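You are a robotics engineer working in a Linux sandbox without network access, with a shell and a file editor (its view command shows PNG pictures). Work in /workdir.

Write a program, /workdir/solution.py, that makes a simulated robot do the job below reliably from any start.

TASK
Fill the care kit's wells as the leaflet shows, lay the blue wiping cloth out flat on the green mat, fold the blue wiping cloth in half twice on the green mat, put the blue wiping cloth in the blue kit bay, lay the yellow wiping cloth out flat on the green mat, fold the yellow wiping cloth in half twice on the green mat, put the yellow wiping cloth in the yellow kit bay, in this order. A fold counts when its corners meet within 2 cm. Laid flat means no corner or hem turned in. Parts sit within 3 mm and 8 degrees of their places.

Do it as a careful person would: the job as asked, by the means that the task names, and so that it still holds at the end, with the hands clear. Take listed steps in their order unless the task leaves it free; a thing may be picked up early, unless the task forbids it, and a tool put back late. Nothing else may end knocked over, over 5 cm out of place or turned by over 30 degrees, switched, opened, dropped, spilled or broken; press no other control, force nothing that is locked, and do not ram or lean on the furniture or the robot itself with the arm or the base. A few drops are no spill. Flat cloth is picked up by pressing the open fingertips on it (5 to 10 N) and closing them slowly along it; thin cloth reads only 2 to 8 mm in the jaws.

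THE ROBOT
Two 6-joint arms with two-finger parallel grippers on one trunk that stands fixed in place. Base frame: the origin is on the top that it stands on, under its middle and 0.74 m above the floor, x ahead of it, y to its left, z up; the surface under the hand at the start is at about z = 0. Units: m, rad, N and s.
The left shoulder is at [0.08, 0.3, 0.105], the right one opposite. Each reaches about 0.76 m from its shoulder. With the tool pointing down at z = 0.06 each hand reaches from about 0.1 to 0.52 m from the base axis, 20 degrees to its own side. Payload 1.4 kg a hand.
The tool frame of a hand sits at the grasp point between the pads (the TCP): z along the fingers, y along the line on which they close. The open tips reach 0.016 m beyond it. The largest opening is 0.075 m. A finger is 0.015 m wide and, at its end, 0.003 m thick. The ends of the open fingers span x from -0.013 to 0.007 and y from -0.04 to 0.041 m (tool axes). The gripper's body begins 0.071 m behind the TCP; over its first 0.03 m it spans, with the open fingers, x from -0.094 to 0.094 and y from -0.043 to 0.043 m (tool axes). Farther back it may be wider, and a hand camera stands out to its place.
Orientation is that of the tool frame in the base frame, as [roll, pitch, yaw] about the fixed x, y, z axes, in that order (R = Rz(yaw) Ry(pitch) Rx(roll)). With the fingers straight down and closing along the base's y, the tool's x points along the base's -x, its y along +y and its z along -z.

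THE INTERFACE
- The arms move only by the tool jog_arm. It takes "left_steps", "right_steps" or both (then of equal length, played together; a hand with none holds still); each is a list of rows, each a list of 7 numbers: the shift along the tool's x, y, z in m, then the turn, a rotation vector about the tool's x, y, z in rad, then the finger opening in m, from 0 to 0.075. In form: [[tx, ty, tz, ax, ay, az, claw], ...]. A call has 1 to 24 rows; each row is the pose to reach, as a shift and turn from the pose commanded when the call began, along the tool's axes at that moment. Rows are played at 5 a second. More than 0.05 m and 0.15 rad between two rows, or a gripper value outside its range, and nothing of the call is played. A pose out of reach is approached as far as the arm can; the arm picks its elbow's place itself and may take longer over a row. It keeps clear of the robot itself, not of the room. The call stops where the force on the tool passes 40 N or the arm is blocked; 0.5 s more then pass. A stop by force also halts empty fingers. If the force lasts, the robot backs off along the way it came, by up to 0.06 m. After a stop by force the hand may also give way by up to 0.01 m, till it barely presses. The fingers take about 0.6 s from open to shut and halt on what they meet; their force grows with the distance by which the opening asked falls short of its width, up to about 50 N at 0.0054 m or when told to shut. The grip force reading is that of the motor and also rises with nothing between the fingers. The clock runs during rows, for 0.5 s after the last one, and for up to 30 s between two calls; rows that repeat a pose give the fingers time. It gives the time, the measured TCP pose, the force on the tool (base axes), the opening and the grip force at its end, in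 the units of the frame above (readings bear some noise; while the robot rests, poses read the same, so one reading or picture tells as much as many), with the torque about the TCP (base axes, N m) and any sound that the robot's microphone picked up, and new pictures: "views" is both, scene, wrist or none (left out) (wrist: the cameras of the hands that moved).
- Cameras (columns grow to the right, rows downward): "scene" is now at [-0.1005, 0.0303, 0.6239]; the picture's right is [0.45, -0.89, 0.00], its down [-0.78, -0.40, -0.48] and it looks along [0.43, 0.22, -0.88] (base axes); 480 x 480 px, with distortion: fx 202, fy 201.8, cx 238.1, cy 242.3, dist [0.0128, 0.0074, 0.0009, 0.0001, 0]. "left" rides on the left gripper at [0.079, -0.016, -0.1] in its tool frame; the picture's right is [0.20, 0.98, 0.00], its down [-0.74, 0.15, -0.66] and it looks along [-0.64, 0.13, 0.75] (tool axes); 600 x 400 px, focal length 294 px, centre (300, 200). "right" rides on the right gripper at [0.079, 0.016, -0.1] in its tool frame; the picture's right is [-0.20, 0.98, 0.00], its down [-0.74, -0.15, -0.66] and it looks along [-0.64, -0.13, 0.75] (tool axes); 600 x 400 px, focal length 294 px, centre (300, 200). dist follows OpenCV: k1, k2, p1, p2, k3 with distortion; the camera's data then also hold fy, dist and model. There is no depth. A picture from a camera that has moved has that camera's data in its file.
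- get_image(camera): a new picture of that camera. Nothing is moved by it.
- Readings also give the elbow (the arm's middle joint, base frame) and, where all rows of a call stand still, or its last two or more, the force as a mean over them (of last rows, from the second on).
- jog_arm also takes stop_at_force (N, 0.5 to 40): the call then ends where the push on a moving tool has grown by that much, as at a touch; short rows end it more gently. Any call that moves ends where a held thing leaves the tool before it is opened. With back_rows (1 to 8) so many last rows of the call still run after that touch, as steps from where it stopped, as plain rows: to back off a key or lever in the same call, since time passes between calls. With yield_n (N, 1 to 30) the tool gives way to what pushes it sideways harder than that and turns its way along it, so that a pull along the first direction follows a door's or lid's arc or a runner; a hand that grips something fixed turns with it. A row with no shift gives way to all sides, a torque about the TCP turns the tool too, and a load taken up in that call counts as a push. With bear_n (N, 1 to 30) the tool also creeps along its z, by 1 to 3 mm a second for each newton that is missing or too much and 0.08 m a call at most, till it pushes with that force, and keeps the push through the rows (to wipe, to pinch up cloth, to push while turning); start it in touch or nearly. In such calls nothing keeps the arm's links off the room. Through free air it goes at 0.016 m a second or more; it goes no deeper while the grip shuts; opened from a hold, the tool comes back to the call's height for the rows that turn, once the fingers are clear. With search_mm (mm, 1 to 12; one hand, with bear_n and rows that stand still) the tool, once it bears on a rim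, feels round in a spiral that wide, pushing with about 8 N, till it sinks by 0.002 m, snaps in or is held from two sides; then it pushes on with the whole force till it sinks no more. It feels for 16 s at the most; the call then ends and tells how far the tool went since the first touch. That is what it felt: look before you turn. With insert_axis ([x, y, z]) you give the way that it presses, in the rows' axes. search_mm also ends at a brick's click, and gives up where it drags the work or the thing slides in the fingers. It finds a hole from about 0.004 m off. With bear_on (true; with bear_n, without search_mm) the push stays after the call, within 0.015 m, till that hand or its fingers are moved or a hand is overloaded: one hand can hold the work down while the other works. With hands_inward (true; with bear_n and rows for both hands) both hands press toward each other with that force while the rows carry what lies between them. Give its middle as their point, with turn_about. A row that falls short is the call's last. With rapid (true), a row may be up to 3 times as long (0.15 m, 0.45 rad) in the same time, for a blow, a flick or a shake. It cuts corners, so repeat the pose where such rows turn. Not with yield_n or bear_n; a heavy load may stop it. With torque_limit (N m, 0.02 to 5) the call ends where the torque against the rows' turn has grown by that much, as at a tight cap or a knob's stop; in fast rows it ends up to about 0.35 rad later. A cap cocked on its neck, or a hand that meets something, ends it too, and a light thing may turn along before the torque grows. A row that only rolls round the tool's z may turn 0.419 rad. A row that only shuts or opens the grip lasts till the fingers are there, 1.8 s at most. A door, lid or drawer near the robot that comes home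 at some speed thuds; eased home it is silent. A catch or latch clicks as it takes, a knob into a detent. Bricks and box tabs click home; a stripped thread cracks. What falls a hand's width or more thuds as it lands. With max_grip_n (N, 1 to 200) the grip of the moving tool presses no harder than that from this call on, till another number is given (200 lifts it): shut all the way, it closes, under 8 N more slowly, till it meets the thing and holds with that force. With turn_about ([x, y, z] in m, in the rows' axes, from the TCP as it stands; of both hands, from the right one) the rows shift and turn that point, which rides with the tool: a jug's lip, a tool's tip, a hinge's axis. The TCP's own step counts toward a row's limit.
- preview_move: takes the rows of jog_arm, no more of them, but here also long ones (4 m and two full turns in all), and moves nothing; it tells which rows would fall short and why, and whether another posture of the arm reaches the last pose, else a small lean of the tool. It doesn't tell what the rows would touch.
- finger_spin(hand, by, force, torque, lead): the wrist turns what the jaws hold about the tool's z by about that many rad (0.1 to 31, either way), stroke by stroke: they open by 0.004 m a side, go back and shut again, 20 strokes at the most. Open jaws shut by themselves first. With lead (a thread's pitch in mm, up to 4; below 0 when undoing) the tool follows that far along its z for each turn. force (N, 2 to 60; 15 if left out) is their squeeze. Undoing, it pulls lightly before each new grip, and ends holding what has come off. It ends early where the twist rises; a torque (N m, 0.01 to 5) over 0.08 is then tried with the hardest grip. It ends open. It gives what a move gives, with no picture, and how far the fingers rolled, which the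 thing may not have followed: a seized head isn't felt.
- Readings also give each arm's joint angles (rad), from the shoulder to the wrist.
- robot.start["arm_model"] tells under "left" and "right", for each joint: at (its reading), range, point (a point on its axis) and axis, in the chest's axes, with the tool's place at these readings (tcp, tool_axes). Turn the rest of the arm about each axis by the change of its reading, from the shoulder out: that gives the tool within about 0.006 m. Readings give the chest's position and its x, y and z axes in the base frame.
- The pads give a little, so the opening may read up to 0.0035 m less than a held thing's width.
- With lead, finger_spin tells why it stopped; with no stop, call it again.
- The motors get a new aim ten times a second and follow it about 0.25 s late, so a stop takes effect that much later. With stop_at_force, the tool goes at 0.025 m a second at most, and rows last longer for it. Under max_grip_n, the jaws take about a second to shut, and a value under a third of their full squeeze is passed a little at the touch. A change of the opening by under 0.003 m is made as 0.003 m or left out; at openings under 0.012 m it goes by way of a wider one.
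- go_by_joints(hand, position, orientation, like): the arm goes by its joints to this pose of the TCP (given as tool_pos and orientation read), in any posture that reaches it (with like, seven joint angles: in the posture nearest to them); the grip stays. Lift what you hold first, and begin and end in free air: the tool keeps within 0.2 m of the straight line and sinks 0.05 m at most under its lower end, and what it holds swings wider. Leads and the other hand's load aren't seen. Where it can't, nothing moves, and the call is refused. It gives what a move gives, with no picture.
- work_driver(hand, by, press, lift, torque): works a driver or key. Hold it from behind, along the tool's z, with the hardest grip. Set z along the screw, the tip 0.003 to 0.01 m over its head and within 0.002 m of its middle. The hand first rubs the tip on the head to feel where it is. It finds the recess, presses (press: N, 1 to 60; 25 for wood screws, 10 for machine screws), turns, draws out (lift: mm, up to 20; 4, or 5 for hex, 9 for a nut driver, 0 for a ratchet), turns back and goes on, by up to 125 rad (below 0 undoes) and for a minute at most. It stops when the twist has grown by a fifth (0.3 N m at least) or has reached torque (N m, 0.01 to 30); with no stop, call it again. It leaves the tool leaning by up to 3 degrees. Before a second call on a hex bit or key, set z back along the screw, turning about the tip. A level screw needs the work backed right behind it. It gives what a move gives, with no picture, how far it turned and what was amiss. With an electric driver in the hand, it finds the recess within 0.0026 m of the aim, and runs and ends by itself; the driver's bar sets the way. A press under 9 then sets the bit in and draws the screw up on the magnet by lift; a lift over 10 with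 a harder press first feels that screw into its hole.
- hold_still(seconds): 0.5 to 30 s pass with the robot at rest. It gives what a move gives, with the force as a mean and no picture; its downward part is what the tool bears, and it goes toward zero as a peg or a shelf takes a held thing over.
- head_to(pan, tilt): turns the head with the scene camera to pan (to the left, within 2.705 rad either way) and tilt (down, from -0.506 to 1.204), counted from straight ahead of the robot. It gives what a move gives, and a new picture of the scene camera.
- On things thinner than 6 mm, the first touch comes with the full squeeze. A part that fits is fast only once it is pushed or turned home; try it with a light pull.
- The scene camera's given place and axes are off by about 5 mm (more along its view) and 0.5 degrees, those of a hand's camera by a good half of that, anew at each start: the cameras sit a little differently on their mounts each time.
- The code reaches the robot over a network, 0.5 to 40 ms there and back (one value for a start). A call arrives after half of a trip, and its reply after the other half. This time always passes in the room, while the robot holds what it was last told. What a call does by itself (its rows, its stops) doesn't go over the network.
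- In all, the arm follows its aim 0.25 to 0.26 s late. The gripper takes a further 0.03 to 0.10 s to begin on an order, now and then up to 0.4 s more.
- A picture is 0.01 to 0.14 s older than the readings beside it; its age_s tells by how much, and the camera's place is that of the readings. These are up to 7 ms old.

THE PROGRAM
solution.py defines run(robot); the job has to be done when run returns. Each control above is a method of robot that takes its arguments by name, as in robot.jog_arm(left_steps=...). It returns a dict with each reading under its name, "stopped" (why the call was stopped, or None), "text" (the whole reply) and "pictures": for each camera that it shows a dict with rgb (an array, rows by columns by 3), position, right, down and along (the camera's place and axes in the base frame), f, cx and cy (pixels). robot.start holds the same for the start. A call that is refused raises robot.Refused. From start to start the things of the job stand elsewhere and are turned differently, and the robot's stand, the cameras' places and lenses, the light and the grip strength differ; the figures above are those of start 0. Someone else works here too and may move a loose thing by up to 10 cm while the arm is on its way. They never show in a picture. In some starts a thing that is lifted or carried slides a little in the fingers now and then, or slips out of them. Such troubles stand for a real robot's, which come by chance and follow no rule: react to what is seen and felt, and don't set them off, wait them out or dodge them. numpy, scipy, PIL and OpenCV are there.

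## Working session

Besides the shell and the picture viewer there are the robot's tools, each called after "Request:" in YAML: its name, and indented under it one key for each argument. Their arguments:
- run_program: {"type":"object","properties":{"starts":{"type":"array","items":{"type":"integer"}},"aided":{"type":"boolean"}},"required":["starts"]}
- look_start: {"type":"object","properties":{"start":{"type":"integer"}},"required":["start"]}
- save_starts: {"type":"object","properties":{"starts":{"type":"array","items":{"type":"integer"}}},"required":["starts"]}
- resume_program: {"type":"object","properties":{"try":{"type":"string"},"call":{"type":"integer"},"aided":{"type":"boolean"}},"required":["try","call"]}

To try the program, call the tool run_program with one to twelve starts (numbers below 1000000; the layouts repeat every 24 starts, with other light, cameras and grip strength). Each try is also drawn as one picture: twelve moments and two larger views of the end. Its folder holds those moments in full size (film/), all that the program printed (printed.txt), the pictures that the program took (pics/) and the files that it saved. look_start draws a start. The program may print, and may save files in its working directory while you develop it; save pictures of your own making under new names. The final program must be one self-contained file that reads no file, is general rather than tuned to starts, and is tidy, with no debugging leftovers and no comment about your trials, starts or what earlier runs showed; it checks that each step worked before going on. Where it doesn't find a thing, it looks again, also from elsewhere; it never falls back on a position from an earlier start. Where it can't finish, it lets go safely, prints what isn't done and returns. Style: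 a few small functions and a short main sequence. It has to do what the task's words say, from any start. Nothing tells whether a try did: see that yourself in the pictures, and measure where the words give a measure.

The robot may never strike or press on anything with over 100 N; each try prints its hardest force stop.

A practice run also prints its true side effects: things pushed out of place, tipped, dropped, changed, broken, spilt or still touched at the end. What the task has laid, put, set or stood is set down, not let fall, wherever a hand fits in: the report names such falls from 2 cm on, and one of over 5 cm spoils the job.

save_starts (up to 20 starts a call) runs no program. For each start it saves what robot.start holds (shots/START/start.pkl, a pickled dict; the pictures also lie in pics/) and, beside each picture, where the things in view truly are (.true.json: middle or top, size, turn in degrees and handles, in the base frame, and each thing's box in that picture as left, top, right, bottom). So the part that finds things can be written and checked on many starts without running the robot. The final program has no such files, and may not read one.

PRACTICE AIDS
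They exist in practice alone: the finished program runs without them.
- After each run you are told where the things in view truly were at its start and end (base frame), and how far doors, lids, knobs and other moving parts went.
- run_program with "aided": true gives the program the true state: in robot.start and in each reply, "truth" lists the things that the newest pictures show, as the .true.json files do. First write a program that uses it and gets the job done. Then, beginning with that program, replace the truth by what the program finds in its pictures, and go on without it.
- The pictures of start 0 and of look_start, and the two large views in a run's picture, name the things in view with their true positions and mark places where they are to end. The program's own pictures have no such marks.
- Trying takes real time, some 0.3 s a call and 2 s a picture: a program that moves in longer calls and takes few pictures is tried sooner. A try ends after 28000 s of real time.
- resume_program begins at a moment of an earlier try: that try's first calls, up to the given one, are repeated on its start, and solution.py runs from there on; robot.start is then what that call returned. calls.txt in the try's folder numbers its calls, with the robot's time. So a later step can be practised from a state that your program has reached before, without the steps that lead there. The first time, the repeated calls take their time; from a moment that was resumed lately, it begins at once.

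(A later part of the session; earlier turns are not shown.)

```bash
cd /workdir && cat src/parts.py
```

```text
# ---------------------------------------------------------------- seeing the parts

STANDING_SPREAD = np.array([0.01, 0.01, 0.0003, 0.002, 0.002])
GRIPPED_SPREAD = np.array([0.002, 0.002, 0.0004, 0.012, 0.012, 0.004])
HELD_SPREAD = np.array([0.0006, 0.0005, 0.002, 0.006, 0.03, 0.02])
LIKE_ENOUGH = 0.6


def band_sides(part, band, count):
    """A band as a prism: its corners at height zero, and the outward direction of the side after each."""
    if part.round:
        angles = np.arange(count) * 2 * np.pi / count
        return ahead(angles) * band[2], ahead(angles + np.pi / count)
    corners = np.array([(1, -1, 0), (1, 1, 0), (-1, 1, 0), (-1, -1, 0)]) * [*band[2:4], 0]
    points = np.linspace(corners, np.roll(corners, -1, 0), count // 4, endpoint=False, axis=1)
    return points.reshape(-1, 3), np.repeat(ahead(np.arange(4) * np.pi / 2), count // 4, 0)


def likeness(view, part, poses):
    """How well the picture's colours match the part at each of these poses; 1 at best."""
    eyes = apply(np.linalg.inv(poses), view.eye)[:, None]
    matched, total, spill = 0, 0, 0
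    for band in part.bands:
        ring, outward = band_sides(part, band, 12)
        ring = (ring + np.roll(ring, -1, 0)) / 2
        points = np.vstack([ring + UP * z for z in np.linspace(*band[:2], 7)[1::2]])
        normals = np.tile(outward, (3, 1)) * (band[1] - band[0]) * (band[2] + band[3]) / 3
        for end, sign in ((part.bands[0], -1), (part.bands[-1], 1)):
            if band is end:
                points = np.vstack([points, 0.8 * ring + UP * band[sign > 0]])
                normals = np.vstack([normals, np.tile(sign * UP * band[2] * band[3], (12, 1))])
        labels = view.label_at(view.project(apply(poses, points)))
        weights = (unit(eyes - points) * normals).sum(-1).clip(0) * (0.5 if band[4] == WHITE else 1)
        matched += (weights * np.where(labels == HIDDEN, 0.4, labels == band[4])).sum(1)
        total += weights.sum(1)
        if band[4] != WHITE:
            sideways = unit(np.cross(eyes, UP))
            beside = sideways * ((sideways * ring).sum(-1).max(1)[:, None, None] + 0.007)
            around = np.hstack([side * beside + UP * z for side in (-1, 1) for z in np.linspace(*band[:2], 3)])
            labels = view.label_at(view.project(apply(poses, around)))
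            spill = np.maximum(spill, (labels == band[4]).mean(1))
    return matched / total - 0.6 * spill


def part_edges(part, eye):
    """The part's outline and colour borders as seen from `eye`: points, tangents, outward directions, colours."""
    edges = []
    for index, band in enumerate(part.bands):
        corners, outward = band_sides(part, band, 48 if part.round else 24)
        middles, along = (corners + np.roll(corners, -1, 0)) / 2, np.cross(UP, outward)
        facing = ((eye - middles) * outward).sum(1) > 0
        found = [(point + UP * band[0], way, -UP) for point, way in zip(middles[facing], along[facing])]
        if band is part.bands[-1]:
            found += [(point + UP * band[1], way, UP) for point, way in zip(middles[~facing], along[~facing])]
        found += [(corner + UP * z, UP, unit(corner)) for corner in corners[facing != np.roll(facing, 1)]
                  for z in np.arange(band[0] + 0.002, band[1] - 0.001, 0.0025)]
        points, tangents, directions = np.reshape(found, (-1, 3, 3)).swapaxes(0, 1)
        seen = np.ones(len(points), bool)
        for above in part.bands[index + 1:]:
            for z in np.linspace(*above[:2], 3):
                cut = (points + (eye - points) * (z - points[:, 2:]) / (eye[2] - points[:, 2:]))[:, :2] / above[2:4]
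                seen &= (norm(cut) if part.round else np.abs(cut).max(1)) > 0.99
        edges.append((points[seen], tangents[seen], directions[seen], np.full(seen.sum(), band[4])))
    return [np.concatenate(values) for values in zip(*edges)]


def seek_edges(view, part, pose, reach):
    """The part's edge points, which of them the view shows within `reach` pixels, and where."""
    points, tangents, outward, colours = part_edges(part, apply(np.linalg.inv(pose), view.eye))
    return points, *view.edges(apply(pose, points), tangents @ pose[:3, :3].T, outward @ pose[:3, :3].T, colours, reach)


def edge_share(view, part, pose):
    return seek_edges(view, part, pose, 1)[1].mean()


def fit_part(view, part, pose, pivot, spread):
    """Fits the part's edges, letting it shift and turn in the frame `pivot` by about `spread`."""
    twist, inside = np.zeros(6), np.linalg.inv(pivot) @ pose
    for reach in (8, 5, 3, 2):
        twists = twist + 1e-6 * np.eye(7, 6, -1)
        poses = pivot @ frame(twists[:, :3], twists[:, 3:]) @ inside
        points, found, pixels, normals = seek_edges(view, part, poses[0], reach)
        misses = ((view.project(apply(poses, points[found])) - pixels) * normals).sum(-1)
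        twist += robust_step((misses[1:] - misses[0]).T / 1e-6, misses[0], np.diag(spread ** -2.0), twist, reach)[0]
    return pivot @ frame(twist[:3], twist[3:]) @ inside


def floor_height(rig, points):
    """The height of the table, the mat or the tray under these points."""
    on_mat = np.abs(apply(np.linalg.inv(rig.mat), points)[..., :2]).max(-1) < MAT_HALF
    x, y, _ = np.moveaxis(apply(np.linalg.inv(rig.tray), points), -1, 0)
    on_tray = (x > TRAY_BOX[0]) & (x < TRAY_BOX[1]) & (y > TRAY_BOX[2]) & (y < TRAY_BOX[3])
    in_bay = (np.abs(np.abs(x) - BAY_X[BLUE]) < BAY_HALF) & (np.abs(y) < BAY_HALF)
    return np.select([in_bay, on_tray, on_mat], [TRAY_FLOOR, TRAY_TOP, MAT_TOP], 0.0)


def spot_standing(rig, view, part, centre, reach, turned=True):
    """The likeness and the pose of the part where it best fits the view, within `reach` of the pose `centre`."""
    steps = np.arange(-reach, reach, 0.004)
    feet = apply(centre, np.stack(np.meshgrid(steps, steps, [0.0]), -1).reshape(-1, 3))
    feet[:, 2] = floor_height(rig, feet)
    key = next(band for band in part.bands if band[4] != WHITE)
    front = feet + UP * np.mean(key[:2]) + key[3] * unit((view.eye - feet) * [1, 1, 0])
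    feet = feet[(view.label_at(view.project(front)) == key[4]) & (feet[:, 2] < TRAY_TOP)
                & (norm(feet - rig.left.base) > 0.075)]
    if not len(feet):
        return 0, None
    turns = heading(centre[:, 0]) + np.radians(np.arange(0, 180, 6) if turned and not part.round else [0])
    poses = frame(feet, turns[:, None, None] * UP).reshape(-1, 4, 4)
    pose = poses[(likeness(view, part, poses) + 0.15 * (poses[:, 2, 3] == MAT_TOP)).argmax()]
    fit = fit_part(view, part, pose, pose, np.r_[STANDING_SPREAD, 0.2 if turned else 0.005])
    return likeness(view, part, fit[None])[0] - 0.1 * (pose[2, 3] != MAT_TOP), fit


def rise(rig, arm):
    """Draws the hand up and, where it is stretched far out, back."""
    out = (arm.aim[:3, 3] - arm.base) * [1, 1, 0]
    shift = UP * max(0, 0.17 - arm.aim[2, 3]) - unit(out) * max(0, norm(out) - 0.46)
    rig.move({arm: [arm.leaned(frame(share * shift) @ arm.aim, 0.01) for share in (0.33, 0.67, 1)]}, speed=0.2)


def survey(rig, wanted):
    """Looks over the mat, from one side after the other; gives the poses of those wanted parts that it sees."""
    best = dict.fromkeys(wanted, (LIKE_ENOUGH, None))
    rise(rig, rig.left)
    for eye, target in (((0, .16), (0, .02)), ((-.03, -.1), (-.03, .02)), ((.08, 0), (-.05, 0)), ((-.05, -.1), (0, -.17)),
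                        ((0, .25), (0, .3))):
        view = rig.look_from(rig.left, apply(rig.mat, (*eye, 0.36)), apply(rig.mat, (*target, 0)))
        for part in wanted:
            best[part] = max(best[part], spot_standing(rig, view, part, rig.mat, MAT_HALF + 0.09), key=lambda seen: seen[0])
        if min(score for score, _ in best.values()) > 0.78:
            break
    return {part: pose for part, (_, pose) in best.items() if pose is not None}


# ---------------------------------------------------------------- filling the wells

def hand_points(width):
    """Points on the fingers, the gripper's plate and the camera, in the tool's frame."""
    fingers = []
    for side in (-1, 1):
        tip, root, _ = finger_corners(width, side).reshape(3, 2, 2, 3)
        fingers.append(np.linspace(*np.linspace(tip, root, 9, axis=1), 6).reshape(-1, 3))
    plate = list(itertools.product(np.linspace(-0.094, 0.01, 7), np.linspace(-0.05, 0.05, 7), [-0.071]))
    camera = list(itertools.product((0.06, 0.08, 0.1), np.linspace(-0.036, 0.036, 5), (-0.08, -0.1, -0.12)))
    return np.vstack([*fingers, plate, camera])


def clearance(poses, points, others):
    """The least distance, for each pose, between these points and the parts in `others`."""
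    least = np.full(len(poses), 0.1)
    for part, place in others.items():
        if place is not None:
            local = apply(np.linalg.inv(place) @ poses, points)
            half, height = np.max(part.bands, 0)[2:4], part.bands[-1][1]
            aside = norm(local[..., :2]) - half[0] if part.round else (np.abs(local[..., :2]) - half).max(-1)
            least = np.minimum(least, np.maximum(aside, np.abs(local[..., 2] - height / 2) - height / 2).min(1))
    return least


def grip_width(part, hold):
    """The part's width between the jaws, given its pose in the tool's frame."""
    half = np.max(part.bands, 0)[2:4]
    return 2 * (half[0] if part.round else np.abs(hold[1, :2]) @ half)


def well_pose(rig, part):
    return rig.tray @ level(part.well_x, WELL_ROW, np.pi / 2, TRAY_FLOOR)


def rate_holds(rig, part, place, yaws, tilt, gap, others):
    """The best hand pose on the part at `place` among these yaws, with its merit (below zero: not usable)."""
    arm, tip = rig.left, apply(place, UP * part.grip_z)
    poses = hand_pose(tip, yaws, tilt)
    hold = np.linalg.inv(poses[0]) @ place
    room = np.minimum(arm.room(poses), arm.room(raised(poses, 0.042)))
    free = clearance(poses, hand_points(min(grip_width(part, hold) + gap, OPEN)), others)
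    sight = clearance(poses, np.linspace(arm.mount[:3, 3], hold[:3, 3]), others)
    off_base = norm((apply(poses, arm.mount[:3, 3]) - arm.base)[:, :2])
    twist = np.abs(wrap(yaws - heading(tip - arm.base)))
    merit = np.where((room > 0.03) & (free > 0.001) & (off_base > 0.085),
                     2 + 40 * free.clip(max=0.012) + 10 * sight.clip(max=0.02) + room.clip(max=0.3)
                     + 3 * off_base.clip(max=0.14) - 0.1 * twist, -9)
    return poses[merit.argmax()], merit.max()


def plan_carry(rig, part, place, goal, others):
    """The hand's poses to take the part at `place` and to set it at `goal`, or None."""
    plans = []
    for tilt in np.radians(np.arange(0, 45, 2)):
        ends = [rate_holds(rig, part, end, np.radians(np.arange(-130, 140, 10)) if part.round
                           else heading(end[None, :, 0]) + across, tilt, gap, others)
                for across in ([0] if part.round else [0, -np.pi / 2, np.pi])
                for end, gap in ((place, 0.022), (goal, 0.006))]
        plans += [(take[1] + put[1] - 2 * tilt ** 2, take[0], put[0]) for take, put in zip(ends[::2], ends[1::2])]
    merit, take, put = max(plans, key=lambda plan: plan[0])
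    return (take, put) if merit > 0 else None


def travel(rig, pose, others, load=np.zeros((0, 3)), grip=None):
    """Lifts the left hand as far as needed to clear the parts, swings it over and lowers it to the pose."""
    arm = rig.left
    points = np.vstack([hand_points(OPEN if grip else arm.width), load])
    for height in np.arange(0.04, 0.26, 0.015):
        ends = [arm.leaned(raised(end, max(0, height - apply(end, TIP)[2])), 0.02) for end in (arm.aim, pose)]
        way = arm.true_pose(np.linspace(*arm.solve(np.array(ends)), 40))
        if apply(way, points)[..., 2].min() > TRAY_TOP + 0.008 and clearance(way, points, others).min() > 0.012:
            break
    rig.move({arm: [ends[0], *way[4::5], arm.leaned(pose, 0)]}, grips={arm: grip or arm.grip})


def take_part(rig, part, pose, places, others):
    """Grips the standing part; gives its pose in the tool's frame."""
    arm, place = rig.left, places[part]
    width = grip_width(part, np.linalg.inv(pose) @ place)
    above = raised(pose, part.bands[-1][1] - part.grip_z + 0.012)
    travel(rig, arm.leaned(above, 0.02), {**others, **places}, grip=min(width + 0.022, OPEN))
    score, places[part] = spot_standing(rig, rig.look(arm), part, place, 0.012, turned=False)
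    if score < LIKE_ENOUGH or norm((places[part] - place)[:3, 3]) > 0.012:
        raise Trouble("it is no longer where it was seen")
    turn = 0 if part.round else wrap(heading(places[part][:, 0]) - heading(place[:, 0]), np.pi)
    pose = frame(places[part][:3, 3], UP * turn) @ frame(-place[:3, 3]) @ pose
    rig.move({arm: [raised(pose, 0.025), pose]}, speed=0.08)
    rig.settle(arm, pose)
    rig.set_grip(arm, [width + 0.012, width + 0.006, width + 0.002, 0, 0])
    if abs(arm.width - width) > 0.007:
        raise Trouble(f"the jaws closed to {arm.width} m")
    view = rig.look(arm)
    tool = tool_in(view, arm)
    place = level(*places[part][:2, 3], heading(place[:, 0]), place[2, 3])
    place = place @ level(0, 0, wrap(heading(tool[:, 1]) - heading(place[:, 0]), np.pi / 2))
    place = frame(tool[:3, 1] * (tool[:3, 1] @ (tool[:3, 3] - apply(place, UP * part.grip_z)))) @ place
    return np.linalg.inv(tool) @ fit_part(view, part, place, place, GRIPPED_SPREAD)


def tool_in(view, arm):
    """The tool's pose as the registered view of its camera gives it."""
    return view.pose @ np.linalg.inv(arm.camera(arm.errors)) @ arm.pose


def spot_held(view, arm, part, hold):
    """The part's pose in the tool's frame: `hold`, unless the view shows that it has slid."""
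    if abs(arm.width - grip_width(part, hold)) > 0.009:
        raise Trouble("it has slipped out of the fingers")
    tool = tool_in(view, arm)
    starts = [raised(tool, -drop) @ frame(turn=(0, pitch, 0)) @ hold for drop in (0, .005, .01, .015) for pitch in (0, -.15, .15)]
    fits = [fit_part(view, part, start, tool, HELD_SPREAD) for start in starts]
    scores = np.array([edge_share(view, part, fit) for fit in fits])
    fit = fits[scores.argmax() if scores.max() > scores[0] + 0.1 else 0]
    ends = view.project(apply(np.array([fit, tool @ hold]), [0 * UP, part.bands[-1][1] * UP]))
    return hold if norm(ends[0] - ends[1]).max() < 4 else np.linalg.inv(tool) @ fit


def hand_for(part, goal, hold, like):
    """The tool's pose that brings the held part to `goal`, turned as near to the pose `like` as its shape allows."""
    spin = heading((like @ hold)[:, 0]) - heading(goal[:, 0])
    return goal @ level(0, 0, spin if part.round else spin - wrap(spin, np.pi)) @ np.linalg.inv(hold)


def let_go(rig, part):
    arm = rig.left
    arm.goal = arm.q
    rig.play({arm: arm.q[None]})
    rig.set_grip(arm, [arm.width + 0.008] * 2)
    rig.move({arm: [arm.leaned(raised(arm.aim, by), 0.01) for by in (0.03, part.bands[-1][1] - part.grip_z + 0.018)]},
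             speed=0.07)


def insert(rig, part, hold, twist):
    """Lines the held part up over its well, feels round for the opening and sets it down; tells whether it is in."""
    arm, depth = rig.left, TRAY_TOP - TRAY_FLOOR
    pose = hand_for(part, well_pose(rig, part) @ level(0, 0, twist), hold, arm.pose)
    rig.move({arm: [raised(pose, depth + 0.003)]}, speed=0.04)
    rig.settle(arm, raised(pose, depth + 0.003))
    for aside in (0 * UP, *0.0025 * ahead(np.arange(6) * np.pi / 3)):
        rig.move({arm: frame(aside + np.outer((depth + 0.005, depth - 0.01), UP)) @ pose}, speed=0.03, trimmed=True)
        if (arm.pose @ hold)[2, 3] < TRAY_TOP - 0.0045:
            rig.move({arm: [raised(arm.pose, TRAY_FLOOR - (arm.pose @ hold)[2, 3] - 0.003)]}, speed=0.03)
        if (arm.pose @ hold)[2, 3] < TRAY_FLOOR + 0.009:
            return True
    rig.move({arm: [raised(pose, depth + 0.008)]}, speed=0.04)
    return False


def stow_part(rig, part, places, stowed):
    """Brings one part to its well, or else to a handier place on the mat; tells whether it is in the well."""
    arm, others = rig.left, {**stowed, **{other: place for other, place in places.items() if other is not part}}
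    if part not in places:
        raise Trouble("it is not to be seen")
    if not part.round:
        view = rig.look_from(arm, apply(places[part], 0.24 * UP), places[part][:3, 3])
        places[part] = fit_part(view, part, places[part], places[part], np.r_[STANDING_SPREAD, 0.2])
    well = well_pose(rig, part)
    for goal in (well, *(rig.mat @ level(x, y, 1.1, MAT_TOP) for y in (0.1, 0.03, -0.04) for x in (0.03, 0.1, -0.04))):
        if plan := plan_carry(rig, part, places[part], goal, others):
            break
    else:
        raise Trouble("there is no room to grip it")
    hold = take_part(rig, part, plan[0], places, stowed)
    foot = apply(hold, band_sides(part, part.bands[0], 12)[0])
    travel(rig, raised(hand_for(part, goal, hold, plan[1]), 0.028), others, foot)
    if goal is well:
        for twist in (0, 0.04, -0.04):
            hold = spot_held(rig.look(arm), arm, part, hold)
            if insert(rig, part, hold, twist):
                let_go(rig, part)
                return True
        goal = places[part]
        travel(rig, raised(hand_for(part, goal, hold, plan[0]), 0.028), others, foot)
    hold = spot_held(rig.look(arm), arm, part, hold)
    rig.move({arm: [arm.leaned(raised(hand_for(part, goal, hold, arm.pose), -0.002), 0)]}, speed=0.04)
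    let_go(rig, part)
    return False


def fill_wells(rig):
    stowed = {}
    for part in PARTS:
        for attempt in range(3):
            try:
                if stow_part(rig, part, survey(rig, PARTS[len(stowed):]), stowed):
                    break
            except Trouble as trouble:
                print(f"{part.name}: {trouble}")
                let_go(rig, part)
        stowed[part] = well_pose(rig, part)
```

```bash
cd /workdir && cat src/cloth.py
```

```text
# ---------------------------------------------------------------- seeing the cloths

SIDE, CELL = 0.295, 0.002
TABLE = np.stack(np.meshgrid(np.arange(-0.1, 0.7, CELL), np.arange(-0.5, 0.8, CELL), [0.004]), -1)[:, :, 0]
Corner = namedtuple("Corner", "index point inward merit")


def rest_pose(arm):
    swing = 0.55 * np.sign(arm.base[1])
    return hand_pose(arm.base + 0.3 * ahead(swing) + 0.2 * UP, swing, 0.4)


def overlook(rig, centre):
    """The table's colours as a hand sees them from above, with open and with shut jaws so that they hide less."""
    arm, other = rig.arms if centre[1] > 0 else rig.arms[::-1]
    swings = np.sign(arm.axes[0, 2]) * heading(centre - arm.base) + np.linspace(-0.6, 0.6, 13)
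    postures = np.array(list(itertools.product(swings, np.linspace(-0.6, 0.45, 8), np.linspace(0.7, 1.7, 6), [1.45],
                                               np.linspace(1.0, 2.15, 6), [-1.9, -1.5, -1.1, 1.1, 1.5, 1.9])))
    cameras = arm.true_pose(postures) @ arm.mount
    local = apply(np.linalg.inv(cameras), centre + 0.26 * ahead(np.pi / 4 + np.arange(4) * np.pi / 2))
    crowding = (np.abs(local[..., :2] / local[..., 2:].clip(0.01) + [0, 0.14]) / [1.0, 0.53]).max((1, 2))
    cost = (3 * crowding.clip(0.97) + norm(cameras[:, :3, 3] - centre - 0.38 * UP)
            + 0.02 * np.abs(postures - arm.goal).max(1))
    rig.swing({arm: arm.true_pose(postures[cost.argmin()]), other: rest_pose(other)}, {arm: 0})
    shut = rig.snap(arm)
    rig.set_grip(arm, [OPEN])
    view = rig.look(arm)
    covered = [ndimage.binary_dilation(each.labels == HIDDEN, iterations=4) for each in (view, shut)]
    view.labels = np.select([~covered[0], ~covered[1]], [view.labels, shut.labels], HIDDEN)
    return view.label_at(view.project(TABLE))


def cloth_outline(rig, labels, colour):
    """The outline of the largest patch of that colour outside the tray, counter-clockwise and evenly spaced."""
    mask = (labels == colour) & (floor_height(rig, TABLE) <= MAT_TOP)
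    mask = ndimage.binary_opening(ndimage.binary_closing(mask, iterations=2), np.ones((2, 2)))
    contours = cv2.findContours(mask.astype(np.uint8), cv2.RETR_EXTERNAL, cv2.CHAIN_APPROX_NONE)[0]
    contour = max(contours, key=cv2.contourArea, default=None)
    if contour is None or cv2.contourArea(contour) * CELL ** 2 < 0.06 * SIDE ** 2:
        return None
    points = ndimage.gaussian_filter1d(TABLE[contour[::-1, 0, 1], contour[::-1, 0, 0]], 1, axis=0, mode="wrap")
    run = np.cumsum(norm(points - np.roll(points, 1, 0)))
    return np.transpose([np.interp(np.arange(0, run[-1], CELL), run, values, period=run[-1]) for values in points.T])


def area_of(outline):
    return cv2.contourArea(outline[:, :2].astype(np.float32))


def middle_of(outline):
    return (outline.min(0) + outline.max(0)) / 2


def likely_places(rig, colour, guess):
    """Where to seek the cloth: at `guess`, then where the head sees it, then all over the table."""
    if guess is not None:
        yield guess
    rig.swing({arm: rest_pose(arm) for arm in rig.arms})
    view = rig.look()
    if (rough := cloth_outline(rig, view.label_at(view.project(TABLE)), colour)) is not None:
        yield middle_of(rough)
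    yield from apply(rig.mat, [(0, 0, 0), (0, -0.3, 0), (-0.17, -0.3, 0), (0, -0.55, 0)])


def sight_cloth(rig, colour, guess=None):
    """The cloth's outline from above; what one view hides of it is taken from the next."""
    for centre in likely_places(rig, colour, guess):
        labels = HIDDEN
        for aside in ((0, 0, 0), (-0.05, 0.04, 0), (0.05, -0.04, 0), (0.04, 0.06, 0)):
            labels = np.where(labels == HIDDEN, overlook(rig, centre + aside), labels)
            if (outline := cloth_outline(rig, labels, colour)) is None:
                break
            if norm(middle_of(outline) - centre) > 0.13:
                labels = HIDDEN
            elif KDTree(TABLE[labels == HIDDEN]).query(outline)[0].min() > 0.006:
                break
            centre = middle_of(outline)
        if outline is not None:
            return outline
    raise Trouble("it is not to be seen")


def corners_of(outline):
    """The outline's sharp points; they lie on the hem. Their merit is highest where they look like true corners."""
    def wedge(count):
        before, after = (unit(np.roll(outline, way * count, 0) - np.roll(outline, way * 2, 0)) for way in (1, -1))
        return (heading(before) - heading(after)) % (2 * np.pi), unit(before + after)

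    (near, _), (angle, inward), (far, _) = wedge(6), wedge(12), wedge(24)
    sharpness = near + angle
    peaks = (sharpness == ndimage.minimum_filter1d(sharpness, 17, mode="wrap")) & (angle < 2.5)
    merit = 1 - (np.abs(near - 1.65) + np.abs(angle - 1.6) + 0.5 * np.abs(far - 1.57).clip(max=0.6)) / 1.5
    return [Corner(index, outline[index], inward[index], merit[index]) for index in np.flatnonzero(peaks)]


def rectangle_of(outline):
    """The corners of the four-sided shape whose sides follow the outline, and how far the outline strays from it."""
    box = np.c_[cv2.boxPoints(cv2.minAreaRect(outline[:, :2].astype(np.float32))), outline[:4, 2]]
    for _ in range(2):
        sides = np.linspace(box, np.roll(box, -1, 0), 60, axis=1)
        side, spot = np.divmod(norm(outline[:, None] - sides.reshape(-1, 3)).argmin(1), 60)
        groups = [outline[(side == index) & (spot > 3) & (spot < 56), :2] for index in range(4)]
        if min(map(len, groups)) < 10:
            return box, np.inf
        lines = np.array([cv2.fitLine(group.astype(np.float32), cv2.DIST_L1, 0, 1e-4, 1e-3).ravel() for group in groups])
        lines = np.cross(np.c_[lines[:, :2], np.zeros(4)], np.c_[lines[:, 2:], np.ones(4)])
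        crossings = np.cross(np.roll(lines, 1, 0), lines)
        box[:, :2] = crossings[:, :2] / crossings[:, 2:]
    apart = norm(outline[:, None] - np.linspace(box, np.roll(box, -1, 0), 100).reshape(-1, 3))
    return box, max(apart.min(0).max(), apart.min(1).max())


# ---------------------------------------------------------------- handling the cloths

CORNER_DEPTH, PINCH_GAP, PINCH_FORCE, BRUSH_SLOPE, CANT = 0.026, 0.007, 7, 0.036, 0.7
# A cloth is laid out a little askew on the mat, which brings its far right corner nearer to the right arm.
LAID_OUT = level(0.002, -0.003, -0.1)
SQUARE = SIDE / 2 * np.array([(-1, 1, 0), (-1, -1, 0), (1, -1, 0), (1, 1, 0)])
# The first fold's top layer unrolls beyond the hands, and runs ahead of the lower one in the second fold.
TOP_LEAD = np.array([-0.005, -0.004, 0])
POLE = np.array([-0.03, 0, 0])
Pinch = namedtuple("Pinch", "pose point inward depth step cost")


def pinches_at(rig, arm, point, inward, depth=CORNER_DEPTH, step=0.0):
    """The ways, one for each side that the camera can be on, to pinch the cloth's edge at this point.

    The inner fingertip is `depth` inside the edge, and `step` higher than the outer one."""
    tip = point + inward * (depth - PINCH_GAP) / 2
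    tip[2] = floor_height(rig, tip)
    turns, tilts = np.radians(np.mgrid[-40:41:5, -20:35:3].reshape(2, -1))
    stowed = {part: well_pose(rig, part) for part in PARTS}
    ways = []
    for side in (-1, 1):
        poses = hand_pose(tip, heading(inward) + side * np.pi / 2 + turns, tilts, side * step / (depth + PINCH_GAP))
        points = apply(poses, hand_points(OPEN))
        fits = (np.minimum(arm.room(poses), arm.room(raised(poses, 0.02))) > 0.06) & (
            norm((points - POLE)[..., :2]).min(1) > 0.1) & (norm((points - arm.base)[..., :2]).min(1) > 0.065) & (
            clearance(poses, hand_points(OPEN), stowed) > 0.01)
        cost = np.where(fits, 2 * turns ** 2 + 0.7 * tilts ** 2, np.inf)
        if fits.any():
            pose = poses[cost.argmin()]
            ways.append(Pinch(pose, point, ahead(heading(inward) + turns[cost.argmin()]), depth, step, cost.min()))
    return ways


def arms_apart(rig, left, right):
    """The least distance between the two hands and forearms at these poses."""
    clouds = []
    for arm, pose in zip(rig.arms, (left, right)):
        links = arm.chain(arm.solve(pose))
        knots = np.array([*(apply(links[joint], arm.points[joint]) for joint in (2, 3)), apply(pose, (-0.044, 0, -0.09))])
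        bones = np.linspace(knots[:-1], knots[1:], 8).reshape(-1, 1, 3) + 0.04 * np.vstack([np.eye(3), -np.eye(3)])
        clouds.append(np.vstack([apply(pose, hand_points(OPEN)[::5]), bones.reshape(-1, 3)]))
    return norm(clouds[0][:, None] - clouds[1]).min()


def glide(rig, ways, **options):
    """Like `move`, with the fingers leaning wherever the reach demands it."""
    rig.move({arm: arm.leaned(np.array(poses), 0.055) for arm, poses in ways.items()}, room=0.03, **options)


def come_down(rig, poses, widths):
    rig.swing({arm: arm.leaned(raised(pose, 0.08)) for arm, pose in poses.items()}, widths)
    glide(rig, {arm: [raised(pose, 0.015), pose] for arm, pose in poses.items()}, speed=0.09)


def ease_off(rig, arms, height):
    """Lifts pressing fingertips straight up from where friction has kept them, so that nothing is dragged."""
    paths = {}
    for arm in arms:
        shifts = (tip_of(arm.pose) - tip_of(arm.aim)) * [1, 1, 0] + np.outer(np.linspace(0, height, 4), UP)
        paths[arm] = np.vstack([arm.command, arm.solve(arm.leaned(frame(shifts) @ arm.aim))])
    rig.follow(paths, 0.1)


def holds_cloth(arm, least=0.0003):
    return arm.grip == 0 and arm.width > least


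def check_held(arms):
    for arm in arms:
        if not holds_cloth(arm):
            raise Trouble(f"the {arm.side} hand holds no cloth")


def nip(rig, pinches):
    """Presses the open fingertips down astride the edge, shuts them slowly and lifts them a little."""
    come_down(rig, {arm: way.pose for arm, way in pinches.items()},
              {arm: way.depth + PINCH_GAP for arm, way in pinches.items()})
    for _ in range(4):
        with contextlib.suppress(Trouble):  # The robot stops if the rising cloth touches the pads and leaves them again.
            rig.press(pinches, PINCH_FORCE)
            widths = np.r_[np.arange(max(arm.width for arm in pinches), 0.0119, -0.004), 0, 0]
            # Layers slide on each other, so on more than one the hand follows the outer finger inward.
            shifts = {arm: np.outer(bool(way.step) * (way.depth + 3 * PINCH_GAP - widths) / 2, way.inward)
                      for arm, way in pinches.items()}
            rig.play({arm: arm.solve(frame(shifts[arm]) @ way.pose) for arm, way in pinches.items()},
                     dict.fromkeys(pinches, widths), True)
            break
    for _ in range(2):
        with contextlib.suppress(Trouble):
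            ease_off(rig, pinches, 0.012)
            break


def pinch(rig, pinches):
    """Takes the cloth's edge. A hand that comes up empty tries again, turned aside and a little deeper."""
    nip(rig, pinches)
    for arm, way in pinches.items():
        for turn, deeper in ((-0.55, 0.004), (0.55, 0.006)):
            if not holds_cloth(arm, 0.001):
                release(rig, [arm])
                inward = ahead(heading(way.inward) + turn)
                ways = pinches_at(rig, arm, way.point + 0.012 * (way.inward - inward), inward, way.depth + deeper, way.step)
                nip(rig, {arm: max(ways or [way], key=lambda each: each.pose[:, 0] @ way.pose[:, 0])})
    check_held(pinches)


def release(rig, arms):
    """Opens the jaws and draws them off the cloth along the fingers."""
    glide(rig, {arm: [arm.aim] for arm in arms}, grips=dict.fromkeys(arms, 0.014), rest=1)
    glide(rig, {arm: [arm.aim @ frame(-0.014 * UP)] for arm in arms}, speed=0.06)
    glide(rig, {arm: [arm.aim @ frame(-0.03 * UP), raised(arm.aim @ frame(-0.04 * UP), 0.04)] for arm in arms},
          grips=dict.fromkeys(arms, 0.04), speed=0.1)


def smooth(rig, point, inward, start=0.042, stroke=0.06):
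    """Pins the cloth with one finger, `start` inside its edge, while the other one brushes out over that edge."""
    arm = rig.left
    way = min(pinches_at(rig, arm, point + inward * (start - stroke + PINCH_GAP), inward, stroke - PINCH_GAP),
              key=lambda each: each.cost)
    middle = tip_of(way.pose)
    pose = frame(middle + way.inward * stroke / 2, np.cross(UP, way.inward) * BRUSH_SLOPE) @ frame(-middle) @ way.pose
    come_down(rig, {arm: pose}, {arm: 0})
    rig.press([arm], 4)
    widths = np.linspace(0, stroke, 11)[1:]
    rig.play({arm: arm.solve(frame(np.outer(widths / 2, BRUSH_SLOPE * UP - way.inward)) @ pose)}, {arm: widths}, True)
    ease_off(rig, [arm], 0.06)


def drag(rig, point, shift):
    """Slides the top layer along under the shut fingertips."""
    arm = rig.left
    pose = arm.leaned(hand_pose(np.r_[point[:2], MAT_TOP], heading(point - arm.base), 0), 0.1)
    come_down(rig, {arm: pose}, {arm: 0})
    rig.press([arm], 2)
    goal = tip_of(arm.pose) + shift
    for _ in range(2):
        glide(rig, {arm: [frame((goal - tip_of(arm.pose)) * [1, 1, 0]) @ arm.aim]}, speed=0.03, trimmed=True)
    ease_off(rig, [arm], 0.06)


def yaw_of(arm, pose):
    """Where the hand's camera faces, counted on past a half turn as far as the wrist is wound."""
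    swing = heading(tip_of(pose) - arm.base)
    return swing + wrap(heading(pose[:, 1]) - np.pi / 2 - swing)


def yaws_abreast(rig, left, right):
    """The yaws of the hands at these poses, once the line between them has been turned to run from right to left."""
    turn = wrap(np.pi / 2 - heading(tip_of(left) - tip_of(right)))
    return turn + np.array([yaw_of(rig.left, left), yaw_of(rig.right, right)])


def choose_pair(rig, outline, luck):
    """Pinches for both hands, best at the two ends of a hem that was not laid down last; None if there are none."""
    corners = corners_of(outline)
    ways = [[(corner, way) for corner in corners for way in pinches_at(rig, arm, corner.point, corner.inward)]
            for arm in rig.arms]
    merits = {corner.index: corner.merit + luck.normal(0, 0.15) for corner in corners}
    pairs = []
    for (first, left), (second, right) in itertools.product(*ways):
        line, yaws = first.point - second.point, yaws_abreast(rig, left.pose, right.pose)
        around = CELL * abs(wrap(first.index - second.index, len(outline)))
        hem = abs(norm(line) - SIDE) < 0.035 and around < 1.15 * norm(line)
        diagonal = norm(line) > SIDE + 0.035 and min(first.merit, second.merit) > 0.5
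        again = norm(apply(rig.mat @ LAID_OUT, SQUARE[:2]) - [first.point, second.point]).max() < 0.05
        merit = (merits[first.index] + merits[second.index] + 1.2 * hem - 1.5 * diagonal - again
                 + 4 * min(norm(line), 0.26) + 0.3 * unit(line)[1]
                 - left.cost - right.cost - np.sum(0.2 * (yaws < 0) + 0.5 * (np.abs(yaws) > np.pi)))
        if norm(line) > 0.15 and unit(line)[1] > -0.3 + 0.6 * (line[0] > 0):
            pairs.append((merit, left, right))
    for _, left, right in sorted(pairs, key=lambda pair: -pair[0]):
        hovers = (arm.leaned(raised(way.pose, 0.12)) for arm, way in zip(rig.arms, (left, right)))
        if min(arms_apart(rig, left.pose, right.pose), arms_apart(rig, *hovers)) > 0.06:
            return dict(zip(rig.arms, (left, right)))
    return None


def lay_by_two(rig, pinches):
    """Lifts the cloth by two points, draws it taut between them and trails it back over the mat."""
    pinch(rig, pinches)
    line = tip_of(rig.left.aim) - tip_of(rig.right.aim)
    yaws = np.radians(np.where(yaws_abreast(rig, rig.left.aim, rig.right.aim) > 0, (48, 135), (-70, -35)))

    def hold(span, *places, **options):
        places, cants = np.hsplit(np.array(places), [3])
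        glide(rig, {arm: rig.mat @ LAID_OUT @ hand_pose(places + (0, min(0, 0.15 - span / 2) + side * span / 2, 0),
                                                        yaw, 0, np.sign(yaw) * cants[:, 0])
                    for arm, side, yaw in zip(rig.arms, (1, -1), yaws)}, **options)
        check_held(pinches)
        return norm(tip_of(rig.left.pose) - tip_of(rig.right.pose))

    glide(rig, {arm: [raised(arm.aim, 0.12)] for arm in rig.arms})
    for span in np.arange(max(norm(line) - 0.01, 0.2), 1.5 * SIDE, 0.012):
        taut = hold(span, (0.08, -0.03, 0.33, 0))
        if span - taut > 0.006:
            break
    hold(taut, (0.24, 0, 0.32, 0), rest=2)
    hold(taut - 0.003, (-0.05, 0, 0.04, 0.7 * CANT), (-0.137, 0, 0.01, CANT), speed=0.13)
    release(rig, rig.arms)


def trail(rig, arm):
    """Lets the cloth hang from one hand, so that its folds fall open, and trails it over the mat."""
    places = np.array([(0.11, -0.4, 0.44), (0.11, -0.4, 0.37), (0.03, -0.04, 0.07), (0.02, 0, 0.006)])
    places[:, 1] += 0.13 if arm is rig.left else -0.06
    glide(rig, {arm: [raised(arm.aim, max(0, 0.16 - arm.aim[2, 3])), *rig.mat @ hand_pose(places, 0.3)]}, speed=0.2)
    release(rig, [arm])


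def lay_by_one(rig, outline, luck):
    ways = [(corner.merit - way.cost + luck.normal(0, 0.15), arm, way) for corner in corners_of(outline)
            for arm in rig.arms for way in pinches_at(rig, arm, corner.point, corner.inward)]
    if not ways:
        raise Trouble("no edge of it is within reach")
    _, arm, way = max(ways, key=lambda each: each[0])
    rig.swing({other: rest_pose(other) for other in rig.arms if other is not arm})
    pinch(rig, {arm: way})
    trail(rig, arm)


def set_down(rig):
    """Lays whatever cloth a hand still holds aloft on the mat, lets go of it and lifts both hands clear."""
    carrier = next((arm for arm in rig.arms if holds_cloth(arm) and tip_of(arm.pose)[2] > 0.04), None)
    for arm in sorted(rig.arms, key=lambda arm: arm is carrier):
        with contextlib.suppress(Trouble):
            trail(rig, arm) if arm is carrier else release(rig, [arm])
        with contextlib.suppress(Trouble):
            rise(rig, arm)
            if carrier:
                rig.swing({arm: rest_pose(arm)})


def sides_of(box):
    return norm(box - np.roll(box, -1, 0))


def box_of(rig, outline):
    """The corners of the outline's rectangle, as near left, near right, far right, far left."""
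    box = rectangle_of(outline)[0]
    return box[np.argsort((heading(box - box.mean(0)) - heading(rig.mat[:, 1])) % (2 * np.pi))]


def smooth_out(rig, colour, outline):
    """Smooths the blunt corners of a cloth that lies open in its place. Gives its outline and whether it is flat."""
    for rounds in range(3):
        box, stray = box_of(rig, outline), rectangle_of(outline)[1]
        if stray > 0.03 or norm(box - apply(rig.mat @ LAID_OUT, SQUARE)).max() > 0.025:
            break
        if stray < 0.01 and sides_of(box).min() > SIDE - 0.012:
            return outline, True
        blunt = box[norm(box[:, None] - outline).min(1) > 0.009]
        if rounds == 2 or not len(blunt):
            break
        for corner in blunt:
            smooth(rig, corner, unit(box.mean(0) - corner))
        outline = sight_cloth(rig, colour, box.mean(0))
    return outline, False


def spread(rig, colour, luck, guess=None):
    """Lays the cloth out again and again until it lies flat on the mat; gives its outline."""
    last = 0
    for _ in range(14):
        outline, flat = smooth_out(rig, colour, sight_cloth(rig, colour, guess))
        if flat:
            return outline
        pair = area_of(outline) > min(last + 0.05 * SIDE ** 2, 0.6 * SIDE ** 2) and choose_pair(rig, outline, luck)
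        try:
            lay_by_two(rig, pair) if pair else lay_by_one(rig, outline, luck)
            guess, last = rig.mat[:3, 3], area_of(outline) if pair else 0
        except Trouble as trouble:
            print(trouble)
            set_down(rig)
            guess = middle_of(outline)
    raise Trouble("it would not lie flat")


def arch(first, last, profile, yaw, turn=0.0):
    """Hand poses between two points, from a profile of shares of the way and heights. The hand rolls over on the way."""
    shares, heights = np.transpose(profile)
    return hand_pose(first + np.outer(shares, last - first) + np.outer(heights, UP), yaw + turn * shares, 0, -CANT * shares)


def corner_tip(outline, corner, inward):
    depths = (outline - corner) @ inward
    return outline[depths < depths.min() + 0.003].mean(0) - inward * (depths.min() + 0.003) / 2


def fold_across(rig, outline):
    """Brings the near corners on to the far ones, a hand on each."""
    box = box_of(rig, outline)
    inward = unit(box.mean(0) - box)
    pinches = {arm: min(pinches_at(rig, arm, corner_tip(outline, corner, way), way), key=lambda each: each.pose[1, 0])
               for arm, corner, way in zip(rig.arms, box, inward)}
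    pinch(rig, pinches)
    yaws = np.array([yaw_of(arm, way.pose) for arm, way in pinches.items()])
    turns = wrap(heading(inward[[3, 2]]) - np.pi / 2 - [0.2, 0] - yaws)

    def carry(inset, *profile, **options):
        ends = box + np.sqrt(2) * inset * inward
        glide(rig, {arm: arch(ends[index], ends[3 - index] + TOP_LEAD, profile, yaws[index], turns[index])
                    for index, arm in enumerate(rig.arms)}, **options)
        check_held(rig.arms)

    carry(0.008, (0.05, 0.025), (0.3, 0.08), (0.5, 0.09), speed=0.1, rest=1)
    taut = norm(tip_of(rig.left.pose) - tip_of(rig.right.pose))
    carry((SIDE - taut) / 2 + 0.002, (0.6, 0.065), (0.85, 0.022), (1, 0.008), speed=0.06, rest=4)
    release(rig, rig.arms)


def fold_along(rig, outline):
    """Brings the left edge on to the right one, held near the first fold, where its two layers stay together."""
    arm, box = rig.left, box_of(rig, outline)
    first, last = box[[0, 1]] + 0.25 * (box[[3, 2]] - box[[0, 1]])
    way = min(pinches_at(rig, arm, first, unit(last - first), 0.032, 0.0035), key=lambda each: each.pose[0, 0])
    pinch(rig, {arm: way})
    profile = (0.05, 0.025), (0.25, 0.044), (0.5, 0.05), (0.7, 0.04), (0.87, 0.028), (1, 0.012)
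    glide(rig, {arm: arch(first + 0.024 * way.inward, last - 0.022 * way.inward, profile, yaw_of(arm, way.pose))},
          speed=0.08, rest=3)
    check_held([arm])
    release(rig, [arm])


def put_in_bay(rig, colour, outline):
    """Takes the folded cloth by the middle of its last fold and draws it in a curve over the tray's rim into its bay."""
    arm, box = rig.left, box_of(rig, outline)
    spine, hems = box[[0, 3]].mean(0), box[[1, 2]].mean(0)
    pinch(rig, {arm: min(pinches_at(rig, arm, spine, unit(hems - spine), 0.034, 0.005), key=lambda way: way.pose[0, 0])})
    start, bay = tip_of(arm.aim), rig.tray @ level(BAY_X[colour], 0, 0, TRAY_FLOOR)
    last = norm(hems - spine) / 2 - 0.014
    rim = apply(bay, (0, -0.12, 0.06))
    curve = CubicHermiteSpline((0, 1), (start, rim), 0.13 * np.array([unit(spine - hems) + 0.3 * UP, bay[:3, 1]]))
    shares = np.linspace(0.1, 1, 10)
    glide(rig, {arm: [*hand_pose(curve(shares), heading(curve(shares, 1)) - np.pi / 2),
                      *bay @ hand_pose([(0, last - 0.04, 0.04), (0, last, 0.012)], 0)]}, speed=0.08, rest=2)
    check_held([arm])
    release(rig, [arm])
```

```bash
cd /workdir && cat src/main.py dev/build.sh dev/m_f1.py dev/m_g1.py dev/m_body.py
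```

```text
def run(robot):
    rig = Rig(robot)
    find_mat_and_tray(rig)
    fill_wells(rig)
    rise(rig, rig.left)
    rig.look_from(rig.left, apply(rig.tray, (0, 0.02, 0.33)), apply(rig.tray, (0, WELL_ROW, 0)))
#!/bin/bash
# build.sh [main file] : dev build with logging
cd /workdir; cat src/core.py src/parts.py $(ls src/cloth.py 2>/dev/null) ${1:-src/main.py} dev/log.py dev/log_parts.py $(ls dev/log_cloth.py 2>/dev/null) > solution.py; python3 -c "import solution"


def _gaps(tag, near):
    P = _rep(tag, near)
    if P is None: return
    D = P[:, None] - P; d = np.sort(norm(D[..., :2])[np.triu_indices(4, 1)]); d3 = np.sort(norm(D)[np.triu_indices(4, 1)])
    print('RESULT', tag, *((_mm(d[:2]), _mm(d3[:2])) if tag == 'half' else (_mm(d[-1]), _mm(d3[-1]))))


def run(robot):
    k = int(os.getcwd().split('start')[-1]); dry = os.environ.get('DRY'); rig = Rig(robot) if not dry else resumed(robot, '010_start1', 163)
    if not dry: find_mat_and_tray(rig); fill_wells(rig)
    _spy('release', True); _spy('nip')
    rise(rig, rig.left); luck = np.random.default_rng(k)
    for colour in (BLUE, YELLOW):
        print('CLOTH', colour)
        for attempt in range(2):
            try:
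                o = spread(rig, colour, luck, rig.mat[:3, 3] if attempt else None) if not dry else sight_cloth(rig, colour); box = box_of(rig, o)
                print('FOLD1'); fold_across(rig, o)
                o = sight_cloth(rig, colour, apply(rig.mat, (.07, 0, 0))); _gaps('half', (.4, .25))
                if abs(area_of(o) / SIDE ** 2 - .5) > .09: raise Trouble('bad half')
                _close(rig, box[3], (-.03, -.03, .24)); _close(rig, box[2], (-.03, .03, .24))
                print('FOLD2'); fold_along(rig, o)
                o = sight_cloth(rig, colour, apply(rig.mat, (.07, -.07, 0))); _gaps('quarter', (.4, .2))
                if abs(area_of(o) / SIDE ** 2 - .25) > .07: raise Trouble('bad quarter')
                _close(rig, box[2], (-.03, .03, .24))
                print('BAY'); put_in_bay(rig, colour, o)
                c = apply(rig.tray, (BAY_X[colour], 0, 0)); rise(rig, rig.left); _close(rig, c, (0, -.03, .3)); _gaps('bay', c[:2]); break
            except Trouble as t:
                print('TROUBLE', t); set_down(rig)
                if 'lie flat' in str(t): return
        else: return


def _hand(rig, arm=None, zoom=2):
    arm = arm or rig.left; v = rig.snap(arm); v.pose = arm.camera(arm.errors); c = v.project(tip_of(arm.pose)) - (0, 10)
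    cv2.imwrite(f"close_{_S['n']:04d}.png", cv2.resize(cv2.getRectSubPix(v.rgb, (int(330 / zoom), int(260 / zoom)), tuple(map(float, c))), None, fx=zoom, fy=zoom, interpolation=cv2.INTER_CUBIC).clip(0, 255).astype(np.uint8)[..., ::-1])
def tips(a): return (apply(a.pose, [TIP + (0, a.width / 2, 0), TIP - (0, a.width / 2, 0)]))
def nip2(rig, way, force, follow, lead):
    L = rig.left; W = way.depth + PINCH_GAP
    def show(t):
        T = tips(L); d = (T - way.point) @ way.inward; o = np.argsort(d); print('   ', t, 'outer/inner d', _mm(d[o]), 'z', (T[o, 2] * 1000).round(1), 'w', L.width); _hand(rig)
    come_down(rig, {L: way.pose}, {L: W}); rig.press([L], force, lead * force * way.inward); show('pressed')
    mid = tip_of(way.pose)
    for end in (0,):
        for _ in range(3):
            try:
                widths = np.r_[np.arange(L.width, max(end + .001, 0.0119), -0.004), end, end]
                cants = way.step / widths.clip(.014) - way.step / W
                path = L.solve(frame(mid + np.outer(follow * (W - widths) / 2, way.inward), np.outer(cants, np.cross(way.inward, UP))) @ frame(-mid) @ way.pose)
                rig.play({L: path}, {L: widths}, True); break
            except Trouble: rig.press([L], force, lead * force * way.inward)
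        show('closing')
    for _ in range(2):
        with contextlib.suppress(Trouble): ease_off(rig, [L], .012); break

def run(robot):
    side, share, back, on, depth, step, force, follow, lead, high = T = TESTS[_var(53)]; print('VARIANT', T)
    rig = resumed(robot, '040_start9', 459); arm = rig.left
    o = sight_cloth(rig, BLUE, np.array([.42, .25, 0])); box = box_of(rig, o)
    first, last = (box[[0, 1]] + share * (box[[3, 2]] - box[[0, 1]]))[::side]; first = o[norm(o - first).argmin()]
    if back: drag(rig, first + .03 * unit(last - first), back * unit(last - first))
    way = min(pinches_at(rig, arm, first + (PINCH_GAP + on) * unit(last - first), unit(last - first), depth, step), key=lambda each: each.pose[0, 0])
    nip2(rig, way, force, follow, lead)
    profile = np.array([(0.05, 0.025), (0.25, 0.044), (0.5, 0.05), (0.7, 0.04), (0.87, 0.028), (1, 0.012)]); profile[:-1, 1] *= high
    a, b = first + 0.035 * way.inward, last - 0.040 * way.inward
    poses = hand_pose(a + np.outer(profile[:, 0], b - a) + np.outer(profile[:, 1], UP), yaw_of(arm, way.pose), 0, -side * CANT * profile[:, 0])
    glide(rig, {arm: poses[:2]}, speed=.08); _hand(rig, zoom=1); _rep('lifted', (.4, .25))
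    glide(rig, {arm: poses[2:]}, speed=.08, rest=3); _hand(rig, zoom=1); _rep('there', (.4, .25)); release(rig, [arm])
    o = sight_cloth(rig, BLUE, np.array([.42, .25 - .05 * side, 0])); _close(rig, middle_of(o), (-.06, .03, .22))
TESTS = [(1, .65, .016, .005, .038, .0015, 7, 1, .35, 1), (-1, .78, .008, .005, .033, .0015, 7, 1, .35, 1)]


def run(robot):
    import re
    rig = Rig(robot); rng = np.random.default_rng(int(os.getcwd().split('start')[-1])); out = []
    rig.move({arm: [arm.leaned(raised(arm.aim, 0.1))] for arm in rig.arms})
    for arm, other in (rig.arms, rig.arms[::-1]):
        rig.swing({other: rest_pose(other)}); t0 = time.time()
        while time.time() - t0 < (3 if os.environ.get('DRY') else 100 if arm is rig.left else 40):
            pole = arm is rig.right or rng.random() < .2
            centre = POLE if pole else arm.base; way = ahead(rng.uniform(-1.2, 1.2)); z = rng.choice([.005, .02, .06, .12, .2])
            tips = centre + np.linspace(.33 if pole else .27, .07, 21)[:, None] * way + z * UP
            poses = hand_pose(tips, heading(tips[14] - arm.base) + rng.uniform(-1.9, 1.9), rng.choice([0, rng.uniform(-.4, .8)]), rng.choice([0, rng.uniform(-.8, .8)]))
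            ok = arm.room(poses) > 0; n = len(ok) if ok.all() else ok.argmin()
            if n < 6: continue
            q = arm.solve(poses[:n]); path = np.vstack([np.linspace(arm.command, q[0], 5)[1:4], q])
            try: text = robot._r.preview_move(**{arm.side + '_steps': arm.rows(path, np.full(len(path), .04))})['text']
            except Exception as e: text = 'refused ' + repr(e)
            out.append((arm.side, path, text))
    pickle.dump(out, open('body.pkl', 'wb')); print(len(out))
```

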